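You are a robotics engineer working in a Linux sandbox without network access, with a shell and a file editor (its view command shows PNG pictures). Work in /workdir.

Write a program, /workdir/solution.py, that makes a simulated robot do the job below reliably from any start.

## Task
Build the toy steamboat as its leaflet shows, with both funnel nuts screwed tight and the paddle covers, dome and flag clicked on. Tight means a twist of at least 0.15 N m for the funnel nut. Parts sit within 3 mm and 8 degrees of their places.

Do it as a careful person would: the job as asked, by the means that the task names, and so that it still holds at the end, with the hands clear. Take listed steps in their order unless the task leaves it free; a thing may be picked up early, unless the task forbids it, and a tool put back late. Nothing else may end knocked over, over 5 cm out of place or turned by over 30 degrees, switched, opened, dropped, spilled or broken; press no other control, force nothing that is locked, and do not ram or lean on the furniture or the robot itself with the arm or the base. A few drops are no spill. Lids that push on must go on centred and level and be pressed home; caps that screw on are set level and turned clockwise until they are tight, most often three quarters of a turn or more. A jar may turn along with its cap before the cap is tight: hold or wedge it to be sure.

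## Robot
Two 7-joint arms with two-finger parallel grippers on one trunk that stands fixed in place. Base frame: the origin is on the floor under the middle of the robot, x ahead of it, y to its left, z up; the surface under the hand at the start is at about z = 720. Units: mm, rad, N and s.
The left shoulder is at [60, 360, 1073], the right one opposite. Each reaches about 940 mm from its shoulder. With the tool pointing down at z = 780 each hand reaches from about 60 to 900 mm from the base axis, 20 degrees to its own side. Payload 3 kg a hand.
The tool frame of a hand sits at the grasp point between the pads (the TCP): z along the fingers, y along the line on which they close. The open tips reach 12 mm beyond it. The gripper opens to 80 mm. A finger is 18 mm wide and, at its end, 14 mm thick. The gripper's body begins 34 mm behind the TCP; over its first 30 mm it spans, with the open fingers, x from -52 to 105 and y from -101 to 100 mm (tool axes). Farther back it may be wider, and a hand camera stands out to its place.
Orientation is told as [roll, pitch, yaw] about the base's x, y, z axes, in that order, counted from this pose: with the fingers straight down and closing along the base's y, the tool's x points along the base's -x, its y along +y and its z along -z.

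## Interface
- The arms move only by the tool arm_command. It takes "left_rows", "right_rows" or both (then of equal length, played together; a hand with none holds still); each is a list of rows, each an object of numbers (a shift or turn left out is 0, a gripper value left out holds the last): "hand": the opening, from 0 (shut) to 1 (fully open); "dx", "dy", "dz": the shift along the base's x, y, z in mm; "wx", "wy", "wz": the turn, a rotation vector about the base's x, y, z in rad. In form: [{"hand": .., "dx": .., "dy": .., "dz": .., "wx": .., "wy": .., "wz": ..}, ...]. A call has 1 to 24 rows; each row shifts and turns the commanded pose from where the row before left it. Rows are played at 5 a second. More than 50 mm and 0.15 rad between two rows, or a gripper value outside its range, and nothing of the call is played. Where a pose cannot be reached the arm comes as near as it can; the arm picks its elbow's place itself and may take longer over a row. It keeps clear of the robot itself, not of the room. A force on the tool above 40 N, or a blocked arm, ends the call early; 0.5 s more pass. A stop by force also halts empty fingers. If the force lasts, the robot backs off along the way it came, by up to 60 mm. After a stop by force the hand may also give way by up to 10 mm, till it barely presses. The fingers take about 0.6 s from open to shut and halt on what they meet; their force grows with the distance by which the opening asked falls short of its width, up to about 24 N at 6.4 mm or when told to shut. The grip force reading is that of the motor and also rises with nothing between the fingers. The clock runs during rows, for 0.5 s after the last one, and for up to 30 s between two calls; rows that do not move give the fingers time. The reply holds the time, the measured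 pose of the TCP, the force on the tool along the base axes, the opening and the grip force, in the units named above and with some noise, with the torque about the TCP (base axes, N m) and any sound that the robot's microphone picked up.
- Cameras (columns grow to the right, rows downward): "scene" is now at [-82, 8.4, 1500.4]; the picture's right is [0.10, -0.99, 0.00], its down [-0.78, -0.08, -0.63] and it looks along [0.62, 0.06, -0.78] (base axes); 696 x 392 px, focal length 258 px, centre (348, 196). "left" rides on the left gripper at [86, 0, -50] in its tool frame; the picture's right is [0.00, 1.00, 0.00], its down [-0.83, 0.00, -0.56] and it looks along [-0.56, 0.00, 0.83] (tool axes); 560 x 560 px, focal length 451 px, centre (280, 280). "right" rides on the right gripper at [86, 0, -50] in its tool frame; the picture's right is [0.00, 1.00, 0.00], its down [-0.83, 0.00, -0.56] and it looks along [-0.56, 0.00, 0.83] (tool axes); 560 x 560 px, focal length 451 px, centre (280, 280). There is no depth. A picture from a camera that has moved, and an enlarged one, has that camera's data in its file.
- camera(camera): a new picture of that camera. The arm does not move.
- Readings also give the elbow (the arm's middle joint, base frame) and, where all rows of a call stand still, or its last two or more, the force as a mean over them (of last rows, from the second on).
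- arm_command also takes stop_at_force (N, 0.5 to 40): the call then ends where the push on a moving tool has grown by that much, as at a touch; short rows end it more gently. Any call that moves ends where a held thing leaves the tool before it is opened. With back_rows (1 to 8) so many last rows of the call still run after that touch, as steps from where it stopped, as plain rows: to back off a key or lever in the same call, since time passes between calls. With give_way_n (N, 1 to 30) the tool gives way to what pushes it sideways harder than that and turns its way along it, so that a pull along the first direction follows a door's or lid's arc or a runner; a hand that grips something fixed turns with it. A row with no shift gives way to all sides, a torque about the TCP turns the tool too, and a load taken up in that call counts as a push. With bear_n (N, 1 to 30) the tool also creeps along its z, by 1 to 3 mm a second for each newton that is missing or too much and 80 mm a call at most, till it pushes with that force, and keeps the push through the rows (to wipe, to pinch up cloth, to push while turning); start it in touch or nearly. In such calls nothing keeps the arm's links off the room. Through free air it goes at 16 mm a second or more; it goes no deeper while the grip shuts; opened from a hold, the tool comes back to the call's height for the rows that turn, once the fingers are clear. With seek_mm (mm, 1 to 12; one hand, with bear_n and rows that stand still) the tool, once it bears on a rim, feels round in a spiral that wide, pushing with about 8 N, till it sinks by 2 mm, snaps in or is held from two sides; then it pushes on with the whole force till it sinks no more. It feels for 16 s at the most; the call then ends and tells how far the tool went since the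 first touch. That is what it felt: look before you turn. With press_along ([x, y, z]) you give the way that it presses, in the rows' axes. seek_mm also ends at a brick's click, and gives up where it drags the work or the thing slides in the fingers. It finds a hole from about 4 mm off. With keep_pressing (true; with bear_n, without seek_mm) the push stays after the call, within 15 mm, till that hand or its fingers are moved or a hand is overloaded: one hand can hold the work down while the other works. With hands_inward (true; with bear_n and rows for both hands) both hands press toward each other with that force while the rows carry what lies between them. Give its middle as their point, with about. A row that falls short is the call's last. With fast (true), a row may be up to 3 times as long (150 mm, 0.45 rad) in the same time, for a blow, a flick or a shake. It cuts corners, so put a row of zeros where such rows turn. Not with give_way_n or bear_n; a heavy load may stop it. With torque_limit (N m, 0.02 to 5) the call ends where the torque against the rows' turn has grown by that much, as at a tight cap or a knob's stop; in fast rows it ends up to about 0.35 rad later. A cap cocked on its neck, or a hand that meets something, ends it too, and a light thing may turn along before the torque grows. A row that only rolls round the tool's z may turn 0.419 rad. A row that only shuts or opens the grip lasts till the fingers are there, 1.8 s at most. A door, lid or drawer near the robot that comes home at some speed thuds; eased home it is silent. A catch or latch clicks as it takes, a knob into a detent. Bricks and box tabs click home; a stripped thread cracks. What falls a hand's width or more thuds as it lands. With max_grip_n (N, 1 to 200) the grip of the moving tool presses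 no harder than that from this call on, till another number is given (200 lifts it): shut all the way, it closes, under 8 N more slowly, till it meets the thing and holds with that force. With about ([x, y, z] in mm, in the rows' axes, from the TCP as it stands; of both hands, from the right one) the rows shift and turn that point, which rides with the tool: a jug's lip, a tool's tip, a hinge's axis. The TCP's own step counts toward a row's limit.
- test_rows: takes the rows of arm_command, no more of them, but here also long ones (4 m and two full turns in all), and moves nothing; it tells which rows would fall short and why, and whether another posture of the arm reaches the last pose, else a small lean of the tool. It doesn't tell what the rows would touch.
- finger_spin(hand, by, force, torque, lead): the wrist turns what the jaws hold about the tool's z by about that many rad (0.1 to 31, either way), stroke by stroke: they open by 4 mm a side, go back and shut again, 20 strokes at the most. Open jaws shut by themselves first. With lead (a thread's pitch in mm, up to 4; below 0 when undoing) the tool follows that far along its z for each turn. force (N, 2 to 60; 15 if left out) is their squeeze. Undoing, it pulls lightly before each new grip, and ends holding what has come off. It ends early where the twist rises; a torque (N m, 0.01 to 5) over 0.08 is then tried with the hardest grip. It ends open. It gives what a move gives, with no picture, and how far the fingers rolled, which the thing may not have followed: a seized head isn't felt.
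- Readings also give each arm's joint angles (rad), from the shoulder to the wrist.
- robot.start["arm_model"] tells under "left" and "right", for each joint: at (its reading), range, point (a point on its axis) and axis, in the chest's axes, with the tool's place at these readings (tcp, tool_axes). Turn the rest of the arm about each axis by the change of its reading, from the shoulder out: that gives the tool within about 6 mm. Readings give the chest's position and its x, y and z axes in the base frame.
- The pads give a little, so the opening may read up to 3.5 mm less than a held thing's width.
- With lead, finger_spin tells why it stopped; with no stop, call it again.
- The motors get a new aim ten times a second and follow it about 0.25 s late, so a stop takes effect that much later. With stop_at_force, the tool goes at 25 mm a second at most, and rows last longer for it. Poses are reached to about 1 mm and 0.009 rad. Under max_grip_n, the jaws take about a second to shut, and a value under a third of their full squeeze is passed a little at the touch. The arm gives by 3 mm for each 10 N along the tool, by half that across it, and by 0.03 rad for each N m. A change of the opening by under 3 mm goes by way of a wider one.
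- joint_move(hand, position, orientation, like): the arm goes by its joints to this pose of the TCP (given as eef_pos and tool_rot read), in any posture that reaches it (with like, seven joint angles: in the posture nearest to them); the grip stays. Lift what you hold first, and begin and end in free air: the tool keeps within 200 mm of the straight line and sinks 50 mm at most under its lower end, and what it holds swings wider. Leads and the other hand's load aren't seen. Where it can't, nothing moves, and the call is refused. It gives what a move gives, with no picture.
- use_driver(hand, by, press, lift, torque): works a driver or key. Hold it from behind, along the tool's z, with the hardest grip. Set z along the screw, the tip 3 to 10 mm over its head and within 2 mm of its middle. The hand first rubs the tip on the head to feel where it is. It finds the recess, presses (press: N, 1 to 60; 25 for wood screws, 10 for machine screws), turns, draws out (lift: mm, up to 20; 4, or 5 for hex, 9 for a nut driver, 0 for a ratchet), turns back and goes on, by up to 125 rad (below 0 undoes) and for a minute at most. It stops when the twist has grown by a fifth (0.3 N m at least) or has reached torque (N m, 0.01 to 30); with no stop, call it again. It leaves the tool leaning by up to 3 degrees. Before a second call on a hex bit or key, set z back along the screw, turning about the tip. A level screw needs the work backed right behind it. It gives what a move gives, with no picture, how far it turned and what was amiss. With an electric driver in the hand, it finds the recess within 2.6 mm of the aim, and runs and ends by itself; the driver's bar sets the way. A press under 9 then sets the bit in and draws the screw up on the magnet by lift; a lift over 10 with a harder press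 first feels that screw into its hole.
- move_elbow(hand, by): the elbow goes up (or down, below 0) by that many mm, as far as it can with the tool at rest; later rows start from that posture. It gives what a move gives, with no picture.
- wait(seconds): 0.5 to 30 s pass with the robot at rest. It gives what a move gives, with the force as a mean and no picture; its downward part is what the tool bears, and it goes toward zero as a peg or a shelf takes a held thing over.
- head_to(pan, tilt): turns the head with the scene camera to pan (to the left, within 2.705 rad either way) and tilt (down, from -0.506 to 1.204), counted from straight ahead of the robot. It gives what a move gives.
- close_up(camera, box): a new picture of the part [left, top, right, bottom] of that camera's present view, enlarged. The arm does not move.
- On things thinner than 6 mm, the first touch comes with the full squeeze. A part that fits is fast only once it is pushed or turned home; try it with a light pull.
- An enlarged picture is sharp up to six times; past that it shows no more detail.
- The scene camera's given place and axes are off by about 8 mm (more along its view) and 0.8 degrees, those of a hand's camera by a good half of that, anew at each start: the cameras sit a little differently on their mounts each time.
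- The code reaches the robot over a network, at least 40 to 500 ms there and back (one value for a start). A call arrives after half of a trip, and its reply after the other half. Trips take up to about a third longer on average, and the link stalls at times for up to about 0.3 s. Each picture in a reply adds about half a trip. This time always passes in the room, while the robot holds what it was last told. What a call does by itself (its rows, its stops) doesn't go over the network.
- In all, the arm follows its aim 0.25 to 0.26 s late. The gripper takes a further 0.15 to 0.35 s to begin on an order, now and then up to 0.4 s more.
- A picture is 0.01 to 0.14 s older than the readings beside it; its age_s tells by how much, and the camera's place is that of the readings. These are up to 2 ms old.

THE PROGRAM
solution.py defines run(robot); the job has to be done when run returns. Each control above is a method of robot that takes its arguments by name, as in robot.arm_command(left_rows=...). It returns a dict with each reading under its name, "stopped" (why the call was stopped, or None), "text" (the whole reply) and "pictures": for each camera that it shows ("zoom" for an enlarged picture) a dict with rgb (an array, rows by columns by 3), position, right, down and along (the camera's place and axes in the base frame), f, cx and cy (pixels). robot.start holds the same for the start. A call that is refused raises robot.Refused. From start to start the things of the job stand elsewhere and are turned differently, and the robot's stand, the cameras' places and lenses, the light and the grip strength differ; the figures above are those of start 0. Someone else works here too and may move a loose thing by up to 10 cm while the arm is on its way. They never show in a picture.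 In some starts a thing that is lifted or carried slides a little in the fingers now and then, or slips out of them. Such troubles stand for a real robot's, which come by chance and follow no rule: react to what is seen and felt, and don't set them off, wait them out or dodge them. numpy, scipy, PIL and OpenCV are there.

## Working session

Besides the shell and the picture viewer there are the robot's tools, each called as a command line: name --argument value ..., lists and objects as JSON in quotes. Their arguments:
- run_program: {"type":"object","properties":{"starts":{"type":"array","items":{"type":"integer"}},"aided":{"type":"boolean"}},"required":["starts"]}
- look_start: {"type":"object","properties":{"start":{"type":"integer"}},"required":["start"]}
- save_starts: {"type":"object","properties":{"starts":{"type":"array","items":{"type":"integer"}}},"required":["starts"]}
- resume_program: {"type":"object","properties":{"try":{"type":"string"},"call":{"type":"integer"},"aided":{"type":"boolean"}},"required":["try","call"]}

Start 0 reads:
time_s: 0.0
left_eef_pos: [592.4, 315.6, 981.6]
left_tool_rot: [0.0, 0.0, 0.0]
left_force: [0.1, -0.6, -0.4]
left_wrist_torque: [-0.02, -0.01, -0.01]
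left_opening: 79.8
left_grasp_force: 0.1
left_joint angles: [0.066, 0.072, 0.017, 2.229, -0.002, 0.841, 0.086]
left_elbow: [165.4, 354.2, 1380.5]
right_eef_pos: [521.2, -120.8, 1013.0]
right_tool_rot: [0.0, 0.0, 0.0]
right_force: [0.3, 0.3, 0.6]
right_wrist_torque: [-0.02, -0.02, 0.01]
right_opening: 80.2
right_grasp_force: 0.0
right_joint angles: [0.382, -0.016, 0.096, 2.246, 0.002, 0.911, 0.476]
right_elbow: [127.3, -323.2, 1389.2]
chest position: [0.1, -0.1, 1072.9]
chest axes: [[1.0, 0.0004, 0.0], [-0.0004, 1.0, 0.0], [0.0, 0.0, 1.0]]
head pan, tilt: [0.103, 0.894]
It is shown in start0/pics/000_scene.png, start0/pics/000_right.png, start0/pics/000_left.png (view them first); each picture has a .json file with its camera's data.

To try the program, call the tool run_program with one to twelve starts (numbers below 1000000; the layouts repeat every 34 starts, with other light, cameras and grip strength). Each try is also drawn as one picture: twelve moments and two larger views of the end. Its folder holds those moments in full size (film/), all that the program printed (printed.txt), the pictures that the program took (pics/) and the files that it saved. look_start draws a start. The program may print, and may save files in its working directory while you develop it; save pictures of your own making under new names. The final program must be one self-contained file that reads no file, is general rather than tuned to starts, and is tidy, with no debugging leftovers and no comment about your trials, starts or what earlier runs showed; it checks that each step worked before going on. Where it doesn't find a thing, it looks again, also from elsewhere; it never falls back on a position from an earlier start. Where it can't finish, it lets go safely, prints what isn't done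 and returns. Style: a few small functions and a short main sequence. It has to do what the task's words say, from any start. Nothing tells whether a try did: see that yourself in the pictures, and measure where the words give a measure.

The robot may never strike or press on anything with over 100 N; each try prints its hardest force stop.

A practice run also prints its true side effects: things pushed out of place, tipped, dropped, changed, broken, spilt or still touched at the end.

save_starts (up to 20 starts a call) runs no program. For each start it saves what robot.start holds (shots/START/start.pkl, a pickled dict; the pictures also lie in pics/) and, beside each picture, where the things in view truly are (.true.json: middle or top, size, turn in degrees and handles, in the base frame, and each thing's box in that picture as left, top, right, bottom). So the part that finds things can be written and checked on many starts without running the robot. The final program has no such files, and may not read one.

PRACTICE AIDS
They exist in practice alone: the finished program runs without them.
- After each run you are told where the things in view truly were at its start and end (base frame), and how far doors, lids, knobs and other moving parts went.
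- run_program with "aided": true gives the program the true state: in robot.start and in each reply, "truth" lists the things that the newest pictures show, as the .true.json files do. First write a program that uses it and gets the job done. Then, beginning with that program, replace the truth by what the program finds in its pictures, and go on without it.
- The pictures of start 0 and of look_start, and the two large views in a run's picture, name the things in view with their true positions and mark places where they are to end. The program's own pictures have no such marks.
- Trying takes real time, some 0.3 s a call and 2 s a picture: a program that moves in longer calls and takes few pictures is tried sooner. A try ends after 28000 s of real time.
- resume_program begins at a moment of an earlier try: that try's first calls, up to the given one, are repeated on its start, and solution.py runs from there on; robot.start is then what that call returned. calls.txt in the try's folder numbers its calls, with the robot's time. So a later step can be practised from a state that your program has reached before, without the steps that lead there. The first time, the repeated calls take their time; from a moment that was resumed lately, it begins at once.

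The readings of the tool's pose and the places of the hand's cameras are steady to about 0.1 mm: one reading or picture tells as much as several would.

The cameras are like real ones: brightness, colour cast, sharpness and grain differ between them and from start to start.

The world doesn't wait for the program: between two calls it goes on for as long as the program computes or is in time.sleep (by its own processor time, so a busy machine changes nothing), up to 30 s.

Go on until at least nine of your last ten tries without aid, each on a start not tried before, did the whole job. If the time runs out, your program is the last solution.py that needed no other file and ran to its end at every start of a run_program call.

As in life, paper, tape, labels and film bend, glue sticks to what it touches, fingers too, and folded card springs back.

```bash
cd /workdir; ls -laR . | head -50; cat start0/pics/*.json; nproc; free -g; python3 -c "import cv2, scipy, numpy; print(cv2.__version__, scipy.__version__, numpy.__version__)"
```

```text
.:
total 16
drwxr-xr-x  4 agent agent 4096 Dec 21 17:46 .
drwxr-xr-x 22 root  root  4096 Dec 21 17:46 ..
drwxr-xr-x  2 agent agent 4096 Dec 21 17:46 pics
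drwxr-xr-x  3 agent agent 4096 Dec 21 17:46 start0

./pics:
total 8
drwxr-xr-x 2 agent agent 4096 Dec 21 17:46 .
drwxr-xr-x 4 agent agent 4096 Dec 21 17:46 ..

./start0:
total 12
drwxr-xr-x 3 agent agent 4096 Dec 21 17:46 .
drwxr-xr-x 4 agent agent 4096 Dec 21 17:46 ..
drwxr-xr-x 2 agent agent 4096 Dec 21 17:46 pics

./start0/pics:
total 1176
drwxr-xr-x 2 agent agent   4096 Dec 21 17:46 .
drwxr-xr-x 3 agent agent   4096 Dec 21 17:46 ..
-rw-r--r-- 1 agent agent    193 Jan  1  1970 000_left.json
-rw-r--r-- 1 agent agent 388138 Jan  1  1970 000_left.png
-rw-r--r-- 1 agent agent    192 Jan  1  1970 000_right.json
-rw-r--r-- 1 agent agent 391935 Jan  1  1970 000_right.png
-rw-r--r-- 1 agent agent    194 Jan  1  1970 000_scene.json
-rw-r--r-- 1 agent agent 398375 Jan  1  1970 000_scene.png
{"position": [504.6, 316.3, 1030.1], "right": [-0.0015, 1.0, 0.0007], "down": [0.8269, 0.0009, 0.5623], "along": [0.5623, 0.0014, -0.8269], "f": 450.9, "cx": 280.0, "cy": 280.0, "age_s": 0.116}{"position": [436.7, -120.4, 1062.8], "right": [-0.0016, 1.0, 0.0007], "down": [0.827, 0.0008, 0.5623], "along": [0.5623, 0.0014, -0.827], "f": 450.9, "cx": 280.0, "cy": 280.0, "age_s": 0.096}{"position": [-82.0, 8.4, 1500.4], "right": [0.1031, -0.9947, 0.0], "down": [-0.7751, -0.0804, -0.6268], "along": [0.6234, 0.0646, -0.7792], "f": 257.7, "cx": 348.0, "cy": 196.0, "age_s": 0.085}2
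               total        used        free      shared  buff/cache   available
Mem:               3           0           3           0           0           3
Swap:              0           0           0
4.12.0 1.16.1 2.3.5
```

View /workdir/start0/pics/000_scene.png

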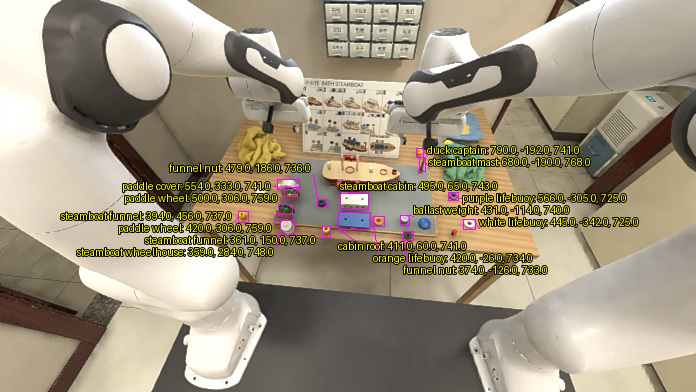

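View /workdir/start0/pics/000_right.png

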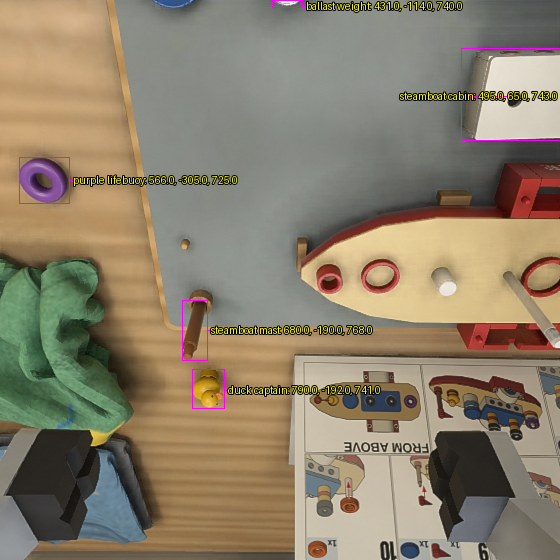

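View /workdir/start0/pics/000_left.png

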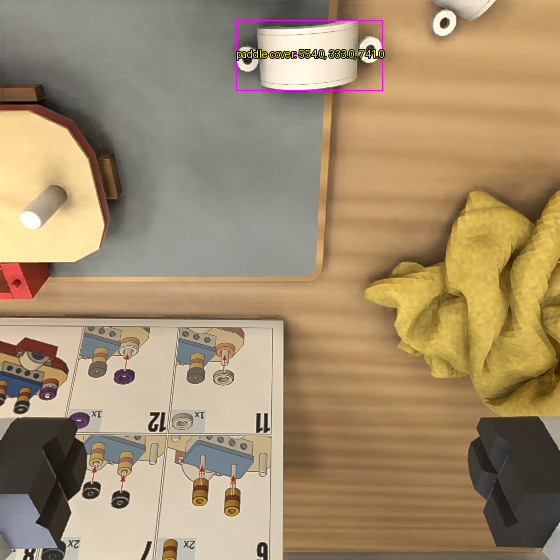

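save_starts --starts '[0,1,2,3,4,5,6,7,8,9,10,11,12,13,14,15,16,17,18,19]'

```text
shots/0: start.pkl, pics/000_scene.true.json, pics/000_right.true.json, pics/000_left.true.json
shots/1: start.pkl, pics/000_scene.true.json, pics/000_right.true.json, pics/000_left.true.json
shots/2: start.pkl, pics/000_scene.true.json, pics/000_right.true.json, pics/000_left.true.json
shots/3: start.pkl, pics/000_scene.true.json, pics/000_right.true.json, pics/000_left.true.json
shots/4: start.pkl, pics/000_scene.true.json, pics/000_right.true.json, pics/000_left.true.json
shots/5: start.pkl, pics/000_scene.true.json, pics/000_right.true.json, pics/000_left.true.json
shots/6: start.pkl, pics/000_scene.true.json, pics/000_right.true.json, pics/000_left.true.json
shots/7: start.pkl, pics/000_scene.true.json, pics/000_right.true.json, pics/000_left.true.json
shots/8: start.pkl, pics/000_scene.true.json, pics/000_right.true.json, pics/000_left.true.json
shots/9: start.pkl, pics/000_scene.true.json, pics/000_right.true.json, pics/000_left.true.json
shots/10: start.pkl, pics/000_scene.true.json, pics/000_right.true.json, pics/000_left.true.json
shots/11: start.pkl, pics/000_scene.true.json, pics/000_right.true.json, pics/000_left.true.json
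shots/12: start.pkl, pics/000_scene.true.json, pics/000_right.true.json, pics/000_left.true.json
shots/13: start.pkl, pics/000_scene.true.json, pics/000_right.true.json, pics/000_left.true.json
shots/14: start.pkl, pics/000_scene.true.json, pics/000_right.true.json, pics/000_left.true.json
shots/15: start.pkl, pics/000_scene.true.json, pics/000_right.true.json, pics/000_left.true.json
shots/16: start.pkl, pics/000_scene.true.json, pics/000_right.true.json, pics/000_left.true.json
shots/17: start.pkl, pics/000_scene.true.json, pics/000_right.true.json, pics/000_left.true.json
shots/18: start.pkl, pics/000_scene.true.json, pics/000_right.true.json, pics/000_left.true.json
shots/19: start.pkl, pics/000_scene.true.json, pics/000_right.true.json, pics/000_left.true.json
```

look_start --start 1

```text
time_s: 0.0
left_eef_pos: [477.5, 233.3, 1036.5]
left_tool_rot: [0.0, 0.0, 0.0]
left_force: [-0.5, 0.2, -0.4]
left_wrist_torque: [0.0, -0.01, -0.03]
left_opening: 80.0
left_grasp_force: 0.0
left_joint angles: [0.141, -0.295, 0.148, 2.484, 0.052, 0.951, 0.253]
left_elbow: [44.7, 350.7, 1400.0]
right_eef_pos: [621.5, -283.6, 1031.5]
right_tool_rot: [0.0, 0.0, 0.0]
right_force: [0.2, 0.3, 0.1]
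right_wrist_torque: [0.01, 0.01, 0.02]
right_opening: 79.9
right_grasp_force: 0.0
right_joint angles: [0.099, 0.096, 0.037, 2.054, -0.003, 0.991, 0.138]
right_elbow: [170.9, -346.6, 1377.8]
chest position: [-0.0, 0.1, 1072.9]
chest axes: [[1.0, 0.0, 0.0], [0.0, 1.0, 0.0], [0.0, 0.0, 1.0]]
head pan, tilt: [0.063, 0.941]
pictures: runs/002_start1/pics/000_scene.png, runs/002_start1/pics/000_right.png, runs/002_start1/pics/000_left.png
```

```bash
cd /workdir; cat shots/0/pics/000_scene.true.json; echo; cat shots/0/pics/000_right.true.json; echo; python3 -c "
import pickle
d=pickle.load(open('shots/0/start.pkl','rb'))
for k,v in d.items():
    if k=='pictures':
        for c,p in v.items(): print(c,{a:(b.shape if hasattr(b,'shape') else b) for a,b in p.items()})
    else: print(k,repr(v))
"
```

```text
{"time_s": 0.0, "things": [{"name": "ballast weight", "centre": [431.0, -114.0, 740.0], "size": [28.0, 28.0, 22.0], "yaw": -81.0, "tilt": 0, "foot_top_z": [729.0, 751.0], "box": [400, 215, 409, 225]}, {"name": "steamboat cabin", "centre": [495.0, 65.0, 743.0], "size": [100.0, 52.0, 28.0], "yaw": -88.0, "tilt": 0, "foot_top_z": [729.0, 757.0], "box": [340, 193, 368, 209]}, {"name": "cabin roof", "centre": [411.0, 60.0, 741.0], "size": [108.0, 56.0, 8.0], "yaw": -90.0, "tilt": 0, "foot_top_z": [737.0, 745.0], "box": [338, 212, 370, 229]}, {"name": "steamboat funnel", "centre": [361.0, 150.0, 737.0], "size": [24.0, 23.0, 34.0], "yaw": 162.0, "tilt": 0, "foot_top_z": [720.0, 753.0], "box": [322, 226, 330, 237]}, {"name": "paddle wheel", "centre": [500.0, 306.0, 759.0], "size": [48.0, 28.0, 48.0], "yaw": -90.0, "tilt": 11, "foot_top_z": [731.0, 787.0], "box": [284, 187, 297, 196]}, {"name": "steamboat funnel", "centre": [394.0, 456.0, 737.0], "size": [24.0, 23.0, 34.0], "yaw": 0.0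, "tilt": 0, "foot_top_z": [720.0, 753.0], "box": [238, 211, 248, 222]}, {"name": "paddle wheel", "centre": [420.0, 306.0, 759.0], "size": [48.0, 28.0, 48.0], "yaw": -90.0, "tilt": 11, "foot_top_z": [731.0, 787.0], "box": [278, 204, 292, 214]}, {"name": "steamboat wheelhouse", "centre": [359.0, 284.0, 748.0], "size": [38.0, 38.0, 48.0], "yaw": -77.0, "tilt": 16, "foot_top_z": [719.0, 777.0], "box": [280, 220, 294, 234]}, {"name": "steamboat mast", "centre": [680.0, -190.0, 768.0], "size": [12.0, 12.0, 78.0], "yaw": -90.0, "tilt": 0, "foot_top_z": [729.0, 807.0], "box": [419, 157, 425, 171]}, {"name": "orange lifebuoy", "centre": [420.0, -26.0, 734.0], "size": [35.0, 33.0, 11.0], "yaw": 83.0, "tilt": 0, "foot_top_z": [729.0, 740.0], "box": [373, 216, 384, 226]}, {"name": "white lifebuoy", "centre": [445.0, -342.0, 725.0], "size": [35.0, 33.0, 11.0], "yaw": -175.0, "tilt": 0, "foot_top_z": [720.0, 731.0], "box": [463, 219, 475, 229]}, {"name": "purple lifebuoy", "centre": [566.0, -305.0, 725.0], "size": [35.0, 33.0, 11.0], "yaw": 128.0, "tilt": 0, "foot_top_z": [720.0, 731.0], "box": [448, 192, 458, 200]}, {"name": "duck captain", "centre": [790.0, -192.0, 741.0], "size": [28.0, 25.0, 43.0], "yaw": 107.0, "tilt": 0, "foot_top_z": [720.0, 763.0], "box": [416, 148, 423, 157]}, {"name": "funnel nut", "centre": [479.0, 186.0, 736.0], "size": [30.0, 30.0, 14.0], "yaw": -76.0, "tilt": 0, "foot_top_z": [729.0, 743.0], "box": [317, 199, 326, 207]}, {"name": "paddle cover", "centre": [554.0, 333.0, 741.0], "size": [86.0, 31.0, 24.0], "yaw": -86.0, "tilt": 0, "foot_top_z": [729.0, 753.0], "box": [277, 179, 299, 189]}, {"name": "funnel nut", "centre": [374.0, -126.0, 733.0], "size": [30.0, 30.0, 14.0], "yaw": -131.0, "tilt": 31, "foot_top_z": [716.0, 750.0], "box": [403, 231, 413, 240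]}]}
{"time_s": 0.0, "things": [{"name": "ballast weight", "centre": [431.0, -114.0, 740.0], "size": [28.0, 28.0, 22.0], "yaw": -81.0, "tilt": 0, "foot_top_z": [729.0, 751.0], "box": [272, 0, 302, 7]}, {"name": "steamboat cabin", "centre": [495.0, 65.0, 743.0], "size": [100.0, 52.0, 28.0], "yaw": -88.0, "tilt": 0, "foot_top_z": [729.0, 757.0], "box": [461, 48, 560, 140]}, {"name": "cabin roof", "centre": [411.0, 60.0, 741.0], "size": [108.0, 56.0, 8.0], "yaw": -90.0, "tilt": 0, "foot_top_z": [737.0, 745.0]}, {"name": "steamboat funnel", "centre": [361.0, 150.0, 737.0], "size": [24.0, 23.0, 34.0], "yaw": 162.0, "tilt": 0, "foot_top_z": [720.0, 753.0]}, {"name": "paddle wheel", "centre": [500.0, 306.0, 759.0], "size": [48.0, 28.0, 48.0], "yaw": -90.0, "tilt": 11, "foot_top_z": [731.0, 787.0]}, {"name": "steamboat funnel", "centre": [394.0, 456.0, 737.0], "size": [24.0, 23.0, 34.0], "yaw": 0.0, "tilt": 0, "foot_top_z": [720.0, 753.0]}, {"name": "paddle wheel", "centre": [420.0, 306.0, 759.0], "size": [48.0, 28.0, 48.0], "yaw": -90.0, "tilt": 11, "foot_top_z": [731.0, 787.0]}, {"name": "steamboat wheelhouse", "centre": [359.0, 284.0, 748.0], "size": [38.0, 38.0, 48.0], "yaw": -77.0, "tilt": 16, "foot_top_z": [719.0, 777.0]}, {"name": "steamboat mast", "centre": [680.0, -190.0, 768.0], "size": [12.0, 12.0, 78.0], "yaw": -90.0, "tilt": 0, "foot_top_z": [729.0, 807.0], "box": [182, 300, 207, 360]}, {"name": "orange lifebuoy", "centre": [420.0, -26.0, 734.0], "size": [35.0, 33.0, 11.0], "yaw": 83.0, "tilt": 0, "foot_top_z": [729.0, 740.0]}, {"name": "white lifebuoy", "centre": [445.0, -342.0, 725.0], "size": [35.0, 33.0, 11.0], "yaw": -175.0, "tilt": 0, "foot_top_z": [720.0, 731.0]}, {"name": "purple lifebuoy", "centre": [566.0, -305.0, 725.0], "size": [35.0, 33.0, 11.0], "yaw":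 128.0, "tilt": 0, "foot_top_z": [720.0, 731.0], "box": [19, 157, 69, 203]}, {"name": "duck captain", "centre": [790.0, -192.0, 741.0], "size": [28.0, 25.0, 43.0], "yaw": 107.0, "tilt": 0, "foot_top_z": [720.0, 763.0], "box": [192, 369, 224, 408]}, {"name": "funnel nut", "centre": [479.0, 186.0, 736.0], "size": [30.0, 30.0, 14.0], "yaw": -76.0, "tilt": 0, "foot_top_z": [729.0, 743.0]}, {"name": "paddle cover", "centre": [554.0, 333.0, 741.0], "size": [86.0, 31.0, 24.0], "yaw": -86.0, "tilt": 0, "foot_top_z": [729.0, 753.0]}, {"name": "funnel nut", "centre": [374.0, -126.0, 733.0], "size": [30.0, 30.0, 14.0], "yaw": -131.0, "tilt": 31, "foot_top_z": [716.0, 750.0]}]}
stopped None
text 'time_s: 0.0\nleft_eef_pos: [592.4, 315.6, 981.6]\nleft_tool_rot: [0.0, 0.0, 0.0]\nleft_force: [0.1, -0.6, -0.4]\nleft_wrist_torque: [-0.02, -0.01, -0.01]\nleft_opening: 79.8\nleft_grasp_force: 0.1\nleft_joint angles: [0.066, 0.072, 0.017, 2.229, -0.002, 0.841, 0.086]\nleft_elbow: [165.4, 354.2, 1380.5]\nright_eef_pos: [521.2, -120.8, 1013.0]\nright_tool_rot: [0.0, 0.0, 0.0]\nright_force: [0.3, 0.3, 0.6]\nright_wrist_torque: [-0.02, -0.02, 0.01]\nright_opening: 80.2\nright_grasp_force: 0.0\nright_joint angles: [0.382, -0.016, 0.096, 2.246, 0.002, 0.911, 0.476]\nright_elbow: [127.3, -323.2, 1389.2]\nchest position: [0.1, -0.1, 1072.9]\nchest axes: [[1.0, 0.0004, 0.0], [-0.0004, 1.0, 0.0], [0.0, 0.0, 1.0]]\nhead pan, tilt: [0.103, 0.894]'
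time_s 0.0
left_eef_pos [592.4, 315.6, 981.6]
left_tool_rot [0.0, 0.0, 0.0]
left_force [0.1, -0.6, -0.4]
left_wrist_torque [-0.02, -0.01, -0.01]
left_opening 79.8
left_grasp_force 0.1
left_joint angles [0.066, 0.072, 0.017, 2.229, -0.002, 0.841, 0.086]
left_elbow [165.4, 354.2, 1380.5]
right_eef_pos [521.2, -120.8, 1013.0]
right_tool_rot [0.0, 0.0, 0.0]
right_force [0.3, 0.3, 0.6]
right_wrist_torque [-0.02, -0.02, 0.01]
right_opening 80.2
right_grasp_force 0.0
right_joint angles [0.382, -0.016, 0.096, 2.246, 0.002, 0.911, 0.476]
right_elbow [127.3, -323.2, 1389.2]
chest position [0.1, -0.1, 1072.9]
chest axes [[1.0, 0.0004, 0.0], [-0.0004, 1.0, 0.0], [0.0, 0.0, 1.0]]
head pan, tilt [0.103, 0.894]
scene {'position': (3,), 'right': (3,), 'down': (3,), 'along': (3,), 'f': 257.7, 'cx': 348.0, 'cy': 196.0, 'age_s': 0.085, 'rgb': (392, 696, 3)}
right {'position': (3,), 'right': (3,), 'down': (3,), 'along': (3,), 'f': 450.9, 'cx': 280.0, 'cy': 280.0, 'age_s': 0.096, 'rgb': (560, 560, 3)}
left {'position': (3,), 'right': (3,), 'down': (3,), 'along': (3,), 'f': 450.9, 'cx': 280.0, 'cy': 280.0, 'age_s': 0.116, 'rgb': (560, 560, 3)}
arm_model {'left': {'at': [0.06685, 0.07086, 0.01693, 2.22844, -0.00175, 0.84212, 0.085], 'range': [[-2.86234, 2.86234], [-1.72788, 1.72788], [-2.86234, 2.86234], [0.10472, 3.03687], [-2.86234, 2.86234], [-0.57596, 3.12414], [-3.64774, 2.07694]], 'point': [[60.0, 360.0, 0.0], [60.0, 360.0, 0.0], [82.3, 358.5, 315.2], [164.3, 351.6, 309.4], [504.6, 322.8, 115.3], [504.6, 322.8, 115.3], [592.3, 315.4, 8.4]], 'axis': [[0.0, 0.0, -1.0], [0.0669, 0.9978, 0.0], [-0.0706, 0.0047, -0.9975], [0.0836, 0.9965, -0.0012], [-0.7436, 0.0632, 0.6656], [0.0847, 0.9964, 0.0], [-0.0003, 0.0, 1.0]], 'slides': [False, False, False, False, False, False, False], 'tcp': [592.3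, 315.4, -91.6], 'tool_axes': [[-1.0, -0.0002, -0.0003], [-0.0002, 1.0, 0.0], [0.0003, 0.0, -1.0]]}, 'right': {'at': [0.38135, -0.01606, 0.09652, 2.24659, 0.00192, 0.91089, 0.4763], 'range': [[-2.86234, 2.86234], [-1.72788, 1.72788], [-2.86234, 2.86234], [0.10472, 3.03687], [-2.86234, 2.86234], [-0.57596, 3.12414], [-3.64774, 2.07694]], 'point': [[60.0, -360.0, 0.0], [60.0, -360.0, 0.0], [55.3, -361.9, 316.0], [128.6, -323.9, 317.3], [443.0, -161.4, 147.1], [443.0, -161.4, 147.1], [521.2, -121.0, 40.1]], 'axis': [[0.0, 0.0, 1.0], [-0.3722, 0.9281, 0.0], [-0.0148, -0.0059, 0.9999], [-0.4599, 0.888, -0.0015], [0.702, 0.3625, -0.613], [-0.4589, 0.8885, 0.0], [0.0001, 0.0, -1.0]], 'slides': [False, False, False, False, False, False, False], 'tcp': [521.2, -121.0, -59.9], 'tool_axes': [[-1.0, -0.0004, -0.0001], [-0.0004, 1.0, 0.0], [0.0001, 0.0, -1.0]]}}
```

View /workdir/runs/002_start1/pics/000_scene.png

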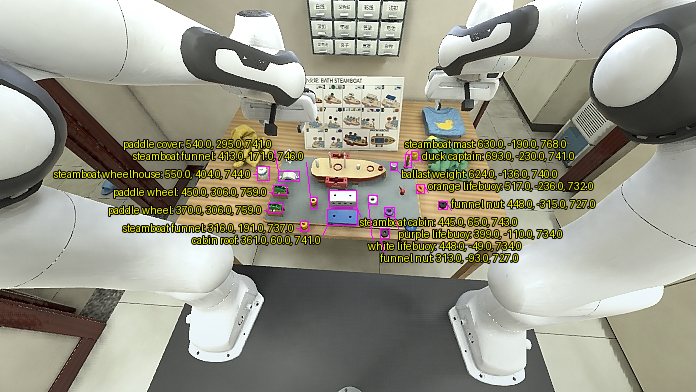

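```bash
cd /workdir; cat > solution.py <<'EOF'
import numpy as np
def run(robot):
    r = robot.close_up(camera="scene", box=[295, 70, 415, 165])
    print(r["text"])
    r = robot.close_up(camera="scene", box=[300, 75, 360, 120])
    r = robot.close_up(camera="scene", box=[350, 75, 410, 120])
    r = robot.close_up(camera="scene", box=[300, 115, 360, 160])
    r = robot.close_up(camera="scene", box=[350, 115, 410, 160])
    r = robot.close_up(camera="scene", box=[230, 140, 350, 250])
    r = robot.close_up(camera="scene", box=[300, 140, 420, 250])
    r = robot.close_up(camera="scene", box=[370, 140, 490, 250])
    z = r["pictures"]["zoom"]
    print({k:(v.shape if k=='rgb' else v) for k,v in z.items()})
    print(robot.start.get("truth"))
    print(dir(robot))
EOF
```

```text
(no output)
```

run_program --starts '[0]' --aided true

```text
start 0: the program ran to its end; ended at 1 s after 8 calls; force stops 0; side effects: none; picture: runs/003_start0/film.png
truly, at the start (base frame, mm): ballast weight middle [431.0, -114.0, 740.0], turned -81.0 degrees; steamboat cabin middle [495.0, 65.0, 743.0], turned -88.0 degrees; cabin roof middle [411.0, 60.0, 741.0], turned -90.0 degrees; steamboat funnel middle [361.0, 150.0, 737.0], turned 162.0 degrees; paddle wheel middle [500.0, 306.0, 759.0], turned -90.0 degrees; steamboat funnel middle [394.0, 456.0, 737.0], turned 0.0 degrees; paddle wheel middle [420.0, 306.0, 759.0], turned -90.0 degrees; steamboat wheelhouse middle [359.0, 284.0, 748.0], turned -77.0 degrees; steamboat mast middle [680.0, -190.0, 768.0], turned -90.0 degrees; orange lifebuoy middle [420.0, -26.0, 734.0], turned 83.0 degrees; white lifebuoy middle [445.0, -342.0, 725.0], turned -175.0 degrees; purple lifebuoy middle [566.0, -305.0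, 725.0], turned 128.0 degrees; duck captain middle [790.0, -192.0, 741.0], turned 107.0 degrees; funnel nut middle [479.0, 186.0, 736.0], turned -76.0 degrees; paddle cover middle [554.0, 333.0, 741.0], turned -86.0 degrees; funnel nut middle [374.0, -126.0, 733.0], turned -131.0 degrees
truly, at the end (base frame, mm): ballast weight middle [431.0, -114.0, 740.0], turned -81.0 degrees; steamboat cabin middle [495.0, 65.0, 743.0], turned -88.0 degrees; cabin roof middle [411.0, 60.0, 741.0], turned -90.0 degrees; steamboat funnel middle [361.0, 150.0, 737.0], turned 162.0 degrees; paddle wheel middle [500.0, 306.0, 759.0], turned -90.0 degrees; steamboat funnel middle [394.0, 456.0, 737.0], turned 0.0 degrees; paddle wheel middle [420.0, 306.0, 759.0], turned -90.0 degrees; steamboat wheelhouse middle [359.0, 284.0, 748.0], turned -77.0 degrees; steamboat mast middle [680.0, -190.0, 768.0], turned -90.0 degrees; orange lifebuoy middle [420.0, -26.0, 734.0], turned 83.0 degrees; white lifebuoy middle [445.0, -342.0, 725.0], turned -175.0 degrees; purple lifebuoy middle [566.0, -305.0, 725.0], turned 128.0 degrees; duck captain middle [790.0, -192.0, 741.0], turned 107.0 degrees; funnel nut middle [479.0, 186.0, 736.0], turned -76.0 degrees; paddle cover middle [554.0, 333.0, 741.0], turned -86.0 degrees; funnel nut middle [374.0, -126.0, 733.0], turned -131.0 degrees
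ot_top_z': [729.0, 757.0]}, {'name': 'cabin roof', 'centre': [411.0, 60.0, 741.0], 'size': [108.0, 56.0, 8.0], 'yaw': -90.0, 'tilt': 0, 'foot_top_z': [737.0, 745.0]}, {'name': 'steamboat funnel', 'centre': [361.0, 150.0, 737.0], 'size': [24.0, 23.0, 34.0], 'yaw': 162.0, 'tilt': 0, 'foot_top_z': [720.0, 753.0]}, {'name': 'paddle wheel', 'centre': [500.0, 306.0, 759.0], 'size': [48.0, 28.0, 48.0], 'yaw': -90.0, 'tilt': 11, 'foot_top_z': [731.0, 787.0]}, {'name': 'steamboat funnel', 'centre': [394.0, 456.0, 737.0], 'size': [24.0, 23.0, 34.0], 'yaw': 0.0, 'tilt': 0, 'foot_top_z': [720.0, 753.0]}, {'name': 'paddle wheel', 'centre': [420.0, 306.0, 759.0], 'size': [48.0, 28.0, 48.0], 'yaw': -90.0, 'tilt': 11, 'foot_top_z': [731.0, 787.0]}, {'name': 'steamboat wheelhouse', 'centre': [359.0, 284.0, 748.0], 'size': [38.0, 38.0, 48.0], 'yaw': -77.0, 'tilt': 16, 'foot_top_z': [719.0, 777.0]}, {'name': 'steamboat mast', 'centre': [680.0, -190.0, 768.0], 'size': [12.0, 12.0, 78.0], 'yaw': -90.0, 'tilt': 0, 'foot_top_z': [729.0, 807.0]}, {'name': 'orange lifebuoy', 'centre': [420.0, -26.0, 734.0], 'size': [35.0, 33.0, 11.0], 'yaw': 83.0, 'tilt': 0, 'foot_top_z': [729.0, 740.0]}, {'name': 'white lifebuoy', 'centre': [445.0, -342.0, 725.0], 'size': [35.0, 33.0, 11.0], 'yaw': -175.0, 'tilt': 0, 'foot_top_z': [720.0, 731.0]}, {'name': 'purple lifebuoy', 'centre': [566.0, -305.0, 725.0], 'size': [35.0, 33.0, 11.0], 'yaw': 128.0, 'tilt': 0, 'foot_top_z': [720.0, 731.0]}, {'name': 'duck captain', 'centre': [790.0, -192.0, 741.0], 'size': [28.0, 25.0, 43.0], 'yaw': 107.0, 'tilt': 0, 'foot_top_z': [720.0, 763.0]}, {'name': 'funnel nut', 'centre': [479.0, 186.0, 736.0], 'size': [30.0, 30.0, 14.0], 'yaw': -76.0, 'tilt': 0, 'foot_top_z': [729.0, 743.0]}, {'name': 'paddle cover', 'centre': [554.0,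 333.0, 741.0], 'size': [86.0, 31.0, 24.0], 'yaw': -86.0, 'tilt': 0, 'foot_top_z': [729.0, 753.0]}, {'name': 'funnel nut', 'centre': [374.0, -126.0, 733.0], 'size': [30.0, 30.0, 14.0], 'yaw': -131.0, 'tilt': 31, 'foot_top_z': [716.0, 750.0]}]
['Refused', '__class__', '__delattr__', '__dict__', '__dir__', '__doc__', '__eq__', '__firstlineno__', '__format__', '__ge__', '__getattr__', '__getattribute__', '__getstate__', '__gt__', '__hash__', '__init__', '__init_subclass__', '__le__', '__lt__', '__module__', '__ne__', '__new__', '__reduce__', '__reduce_ex__', '__repr__', '__setattr__', '__sizeof__', '__static_attributes__', '__str__', '__subclasshook__', '__weakref__', '_answer', '_n', 'start']
```

```bash
cd /workdir; ls -R runs/003_start0; head -c 1500 runs/003_start0/printed.txt; cat runs/003_start0/calls.txt
```

```text
runs/003_start0:
calls.txt
film
film.png
pics
printed.txt
solution.py

runs/003_start0/film:
00_0s.png
01_0s.png
02_0s.png
03_0s.png
04_0s.png
05_0s.png
06_1s.png
07_1s.png
08_1s.png
09_1s.png
10_1s.png
11_1s.png

runs/003_start0/pics:
000_left.json
000_left.png
000_right.json
000_right.png
000_scene.json
000_scene.png
001_zoom.json
001_zoom.png
002_zoom.json
002_zoom.png
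003_zoom.json
003_zoom.png
004_zoom.json
004_zoom.png
005_zoom.json
005_zoom.png
006_zoom.json
006_zoom.png
007_zoom.json
007_zoom.png
008_zoom.json
008_zoom.png
4.13 times; it has an f, cx and cy of its own
{'position': array([ -82. ,    8.5, 1500.4]), 'right': array([ 0.1028, -0.9947,  0.    ]), 'down': array([-0.7751, -0.0801, -0.6268]), 'along': array([ 0.6234,  0.0644, -0.7792]), 'f': 918.3, 'cx': 55.8, 'cy': 199.6, 'age_s': 0.102, 'rgb': (392, 696, 3)}
[{'name': 'ballast weight', 'centre': [431.0, -114.0, 740.0], 'size': [28.0, 28.0, 22.0], 'yaw': -81.0, 'tilt': 0, 'foot_top_z': [729.0, 751.0]}, {'name': 'steamboat cabin', 'centre': [495.0, 65.0, 743.0], 'size': [100.0, 52.0, 28.0], 'yaw': -88.0, 'tilt': 0, 'foot_top_z': [729.0, 757.0]}, {'name': 'cabin roof', 'centre': [411.0, 60.0, 741.0], 'size': [108.0, 56.0, 8.0], 'yaw': -90.0, 'tilt': 0, 'foot_top_z': [737.0, 745.0]}, {'name': 'steamboat funnel', 'centre': [361.0, 150.0, 737.0], 'size': [24.0, 23.0, 34.0], 'yaw': 162.0, 'tilt': 0, 'foot_top_z': [720.0, 753.0]}, {'name': 'paddle wheel', 'centre': [500.0, 306.0, 759.0], 'size': [48.0, 28.0, 48.0], 'yaw': -90.0, 'tilt': 11, 'foot_top_z': [731.0, 787.0]}, {'name': 'steamboat funnel', 'centre': [394.0, 456.0, 737.0], 'size': [24.0, 23.0, 34.0], 'yaw': 0.0, 'tilt': 0, 'foot_top_z': [720.0, 753.0]}, {'name': 'paddle wheel', 'centre': [420.0, 306.0, 759.0], 'size': [48.0, 28.0, 48.0], 'yaw': -90.0, 'tilt': 11, 'foot_top_z': [731.0, 787.0]}, {'name': 'steamboat wheelhouse', 'centre': [359.0, 284.0, 748.0], 'size': [38.0, 38.0, 48.0], 'yaw': -77.0, 'tilt': 16, 'foot_top_z': [719.0, 777.0]}, {'name': 'steamboat mast', 'centre': [680.1 0.1 s close_up
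2 0.3 s close_up
3 0.4 s close_up
4 0.5 s close_up
5 0.7 s close_up
6 0.8 s close_up
7 0.9 s close_up
8 1.1 s close_up
```

View /workdir/runs/003_start0/film.png

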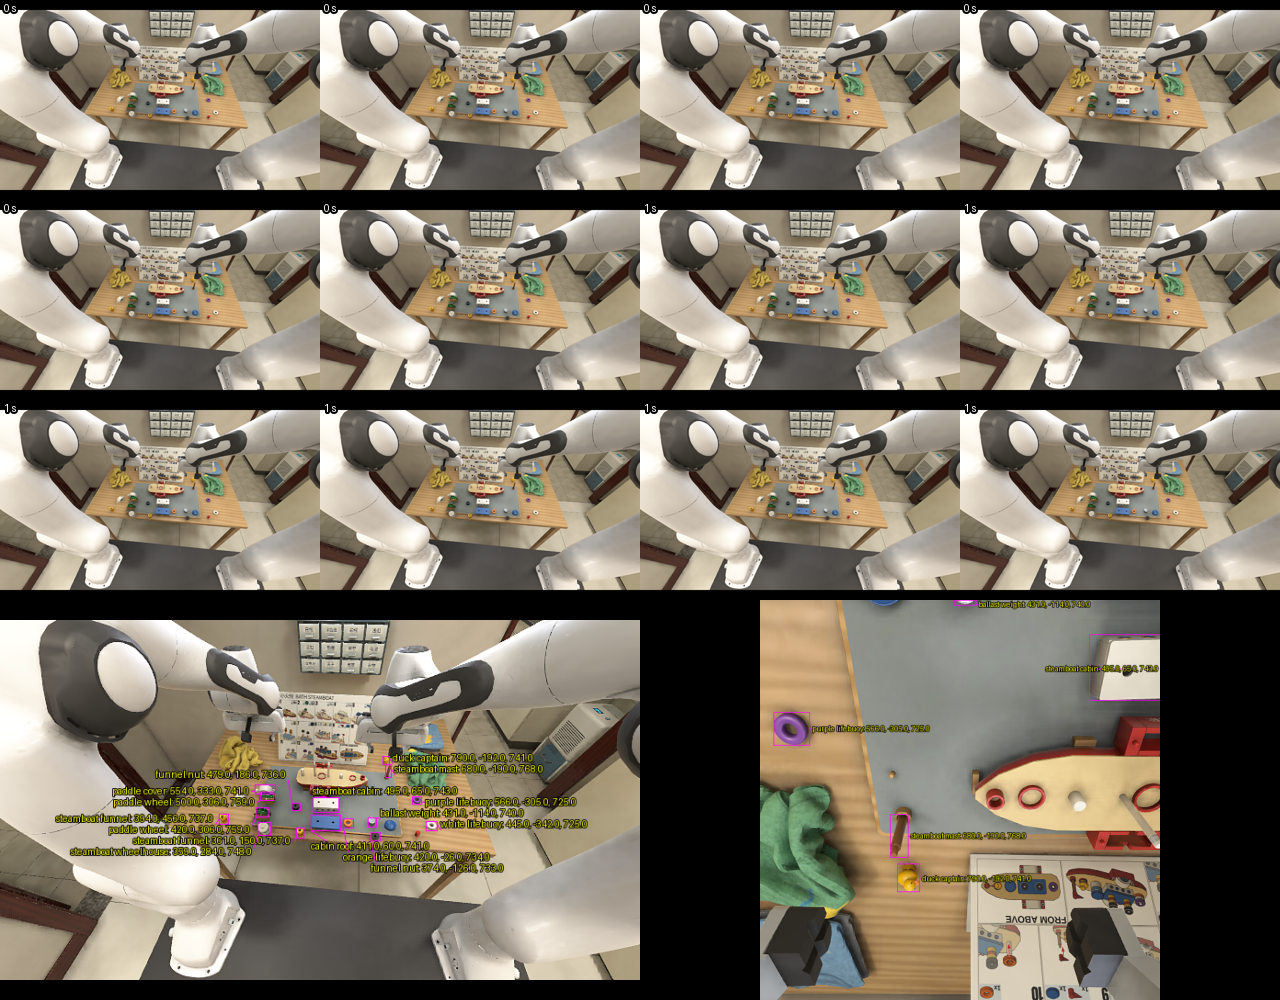

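View /workdir/runs/003_start0/pics/001_zoom.png

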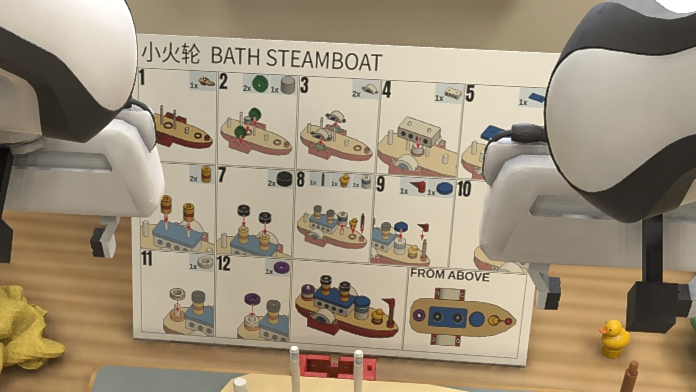

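View /workdir/runs/003_start0/pics/006_zoom.png

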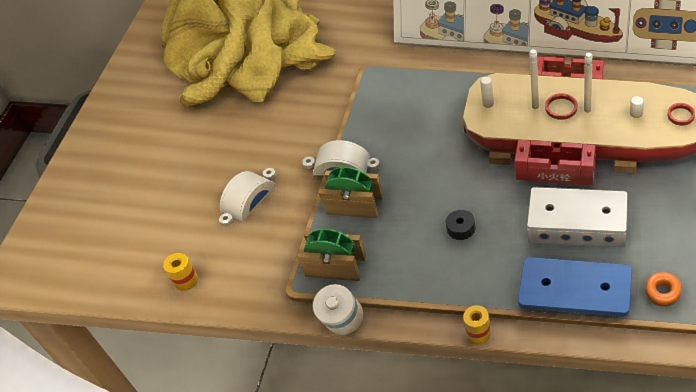

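View /workdir/runs/003_start0/pics/008_zoom.png

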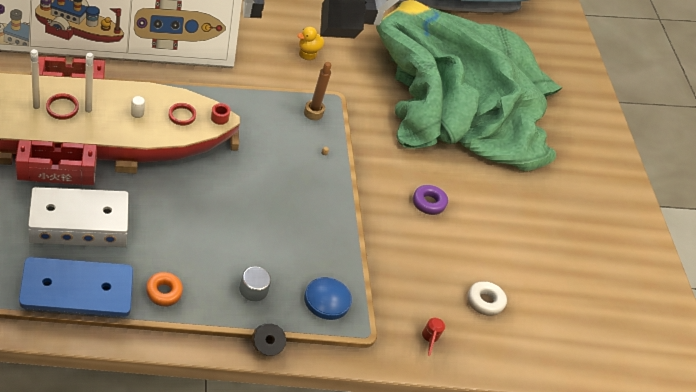

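```bash
cd /workdir; cat > solution.py <<'EOF'
import numpy as np, pickle
from scipy.spatial.transform import Rotation as Rot
R0 = np.diag([-1.,1,-1])
def pose(r, h):
    return np.array(r[h+"_eef_pos"]), Rot.from_euler("xyz", r[h+"_tool_rot"]).as_matrix()
def go(robot, r, h, p, R, hand=None):
    p0, Rc = pose(r, h)
    d = np.array(p)-p0
    w = Rot.from_matrix(R@Rc.T).as_rotvec()
    n = int(max(1, np.ceil(np.linalg.norm(d)/45), np.ceil(np.linalg.norm(w)/0.14)))
    row = dict(dx=d[0]/n, dy=d[1]/n, dz=d[2]/n, wx=w[0]/n, wy=w[1]/n, wz=w[2]/n)
    if hand is not None: row["hand"]=hand
    while n>0:
        k=min(n,24); n-=k
        r = robot.arm_command(**{h+"_rows":[row]*k})
    return r
def run(robot):
    r = robot.start
    I = np.eye(3)
    r = go(robot, r, "left", [500,480,1050], I)
    print(r["text"], list(r["pictures"]))
    r = go(robot, r, "right", [500,-480,1050], I)
    for box in ([298, 75, 410, 160],[298, 78, 360, 120],[350, 78, 412, 120],[298, 115, 360, 160],[350, 115, 412, 160]):
        robot.close_up(camera="scene", box=box)
    R = Rot.from_euler("y", -0.45).as_matrix()
    r = go(robot, r, "right", [640,50,1010], R)
    print(r["text"])
    robot.camera(camera="right")
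    for i in range(3):
        for j in range(3):
            robot.close_up(camera="right", box=[i*170,j*150,i*170+220,j*150+220])
EOF
```

```text
(no output)
```

run_program --starts '[0]'

```text
start 0: the program ran to its end; ended at 11 s after 18 calls; force stops 0; side effects: none; picture: runs/004_start0/film.png
truly, at the start (base frame, mm): ballast weight middle [431.0, -114.0, 740.0], turned -81.0 degrees; steamboat cabin middle [495.0, 65.0, 743.0], turned -88.0 degrees; cabin roof middle [411.0, 60.0, 741.0], turned -90.0 degrees; steamboat funnel middle [361.0, 150.0, 737.0], turned 162.0 degrees; paddle wheel middle [500.0, 306.0, 759.0], turned -90.0 degrees; steamboat funnel middle [394.0, 456.0, 737.0], turned 0.0 degrees; paddle wheel middle [420.0, 306.0, 759.0], turned -90.0 degrees; steamboat wheelhouse middle [359.0, 284.0, 748.0], turned -77.0 degrees; steamboat mast middle [680.0, -190.0, 768.0], turned -90.0 degrees; orange lifebuoy middle [420.0, -26.0, 734.0], turned 83.0 degrees; white lifebuoy middle [445.0, -342.0, 725.0], turned -175.0 degrees; purple lifebuoy middle [566.0, -305.0, 725.0], turned 128.0 degrees; duck captain middle [790.0, -192.0, 741.0], turned 107.0 degrees; funnel nut middle [479.0, 186.0, 736.0], turned -76.0 degrees; paddle cover middle [554.0, 333.0, 741.0], turned -86.0 degrees; funnel nut middle [374.0, -126.0, 733.0], turned -131.0 degrees
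truly, at the end (base frame, mm): ballast weight middle [431.0, -114.0, 740.0], turned -81.0 degrees; steamboat cabin middle [495.0, 65.0, 743.0], turned -88.0 degrees; cabin roof middle [411.0, 60.0, 741.0], turned -90.0 degrees; steamboat funnel middle [361.0, 150.0, 737.0], turned 162.0 degrees; paddle wheel middle [500.0, 306.0, 759.0], turned -90.0 degrees; steamboat funnel middle [394.0, 456.0, 737.0], turned 0.0 degrees; paddle wheel middle [420.0, 306.0, 759.0], turned -90.0 degrees; steamboat wheelhouse middle [359.0, 284.0, 748.0], turned -77.0 degrees; steamboat mast middle [680.0, -190.0, 768.0], turned -90.0 degrees; orange lifebuoy middle [420.0, -26.0, 734.0], turned 83.0 degrees; white lifebuoy middle [445.0, -342.0, 725.0], turned -175.0 degrees; purple lifebuoy middle [566.0, -305.0, 725.0], turned 128.0 degrees; duck captain middle [790.0, -192.0, 741.0], turned 107.0 degrees; funnel nut middle [479.0, 186.0, 736.0], turned -76.0 degrees; paddle cover middle [554.0, 333.0, 741.0], turned -86.0 degrees; funnel nut middle [374.0, -126.0, 733.0], turned -131.0 degrees
time_s: 1.6
left_eef_pos: [498.6, 479.9, 1049.4]
left_tool_rot: [-0.004, -0.002, 0.0]
left_force: [0.6, -1.1, -0.7]
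left_wrist_torque: [-0.01, 0.02, 0.04]
left_opening: 79.8
left_grasp_force: 0.1
left_joint angles: [-0.098, -0.257, -0.164, 2.409, -0.045, 0.986, -0.232]
left_elbow: [58.8, 373.0, 1400.5]
right_eef_pos: [521.4, -120.9, 1012.9]
right_tool_rot: [0.0, 0.0, 0.0]
right_force: [-0.3, -0.2, -1.3]
right_wrist_torque: [0.0, 0.02, 0.02]
right_opening: 80.2
right_grasp_force: 0.1
right_joint angles: [0.382, -0.016, 0.096, 2.246, 0.002, 0.911, 0.476]
right_elbow: [127.3, -323.2, 1389.2]
left joints allow a turn about the tool's z of: [3.491, -2.443]
chest position: [0.3, -0.2, 1072.9]
chest axes: [[1.0, 0.0001, -0.0002], [-0.0001, 1.0, 0.0001], [0.0002, -0.0001, 1.0]]
head pan, tilt: [0.103, 0.894] []
time_s: 9.5
left_eef_pos: [499.3, 479.4, 1049.2]
left_tool_rot: [0.0, 0.0, 0.0]
left_force: [-0.9, 0.3, -0.6]
left_wrist_torque: [0.01, 0.03, 0.0]
left_opening: 79.8
left_grasp_force: 0.1
left_joint angles: [-0.098, -0.255, -0.162, 2.407, -0.049, 0.986, -0.227]
left_elbow: [58.5, 373.2, 1399.7]
right_eef_pos: [639.9, 48.0, 1011.5]
right_tool_rot: [0.003, -0.449, -0.002]
right_force: [-0.2, 0.7, 0.7]
right_wrist_torque: [-0.07, -0.02, -0.03]
right_opening: 80.2
right_grasp_force: 0.0
right_joint angles: [0.518, 0.398, 0.14, 1.794, -0.534, 0.649, 1.021]
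right_elbow: [225.9, -252.4, 1335.2]
right joints allow a turn about the tool's z of: [1.92, -4.887]
chest position: [0.1, -0.0, 1072.9]
chest axes: [[1.0, 0.0, 0.0], [0.0, 1.0, -0.0001], [0.0, 0.0001, 1.0]]
head pan, tilt: [0.103, 0.894]
```

```bash
cd /workdir; ls runs/004_start0/pics | grep png | tr '\n' ' '; cat > mont.py <<'EOF'
import sys, cv2, numpy as np
# mont.py out cols scale files...
out, cols, sc = sys.argv[1], int(sys.argv[2]), float(sys.argv[3])
ims=[cv2.imread(f) for f in sys.argv[4:]]
ims=[cv2.resize(i,None,fx=sc,fy=sc,interpolation=cv2.INTER_AREA if sc<1 else cv2.INTER_CUBIC) for i in ims]
h=max(i.shape[0] for i in ims); w=max(i.shape[1] for i in ims)
rows=(len(ims)+cols-1)//cols
M=np.zeros((rows*h,cols*w,3),np.uint8)
for k,i in enumerate(ims):
    r,c=divmod(k,cols); M[r*h:r*h+i.shape[0],c*w:c*w+i.shape[1]]=i
    cv2.putText(M,sys.argv[4+k].split('/')[-1][:-4],(c*w+3,r*h+12),0,0.4,(0,255,255),1)
cv2.imwrite(out,M)
EOF
cd runs/004_start0/pics; python3 ../../../mont.py /workdir/m.png 2 1 00[5-8]_zoom.png
```

```text
000_left.png 000_right.png 000_scene.png 003_zoom.png 004_zoom.png 006_zoom.png 007_zoom.png 008_zoom.png 010_right.png 011_zoom.png 012_zoom.png 013_zoom.png 014_zoom.png 016_zoom.png 017_zoom.png 018_zoom.png 019_zoom.png 020_zoom.png 
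```

```bash
cd /workdir/runs/004_start0/pics; python3 ../../../mont.py /workdir/m.png 2 1 004_zoom.png 00[6-8]_zoom.png; cat ../calls.txt
```

```text
1 1.6 s arm_command
2 4.8 s arm_command
3 4.9 s close_up
4 5.0 s close_up
5 5.2 s close_up
6 5.3 s close_up
7 5.5 s close_up
8 9.5 s arm_command
9 9.6 s camera
10 9.7 s close_up
11 9.9 s close_up
12 10.0 s close_up
13 10.2 s close_up
14 10.3 s close_up
15 10.5 s close_up
16 10.6 s close_up
17 10.8 s close_up
18 10.9 s close_up
```

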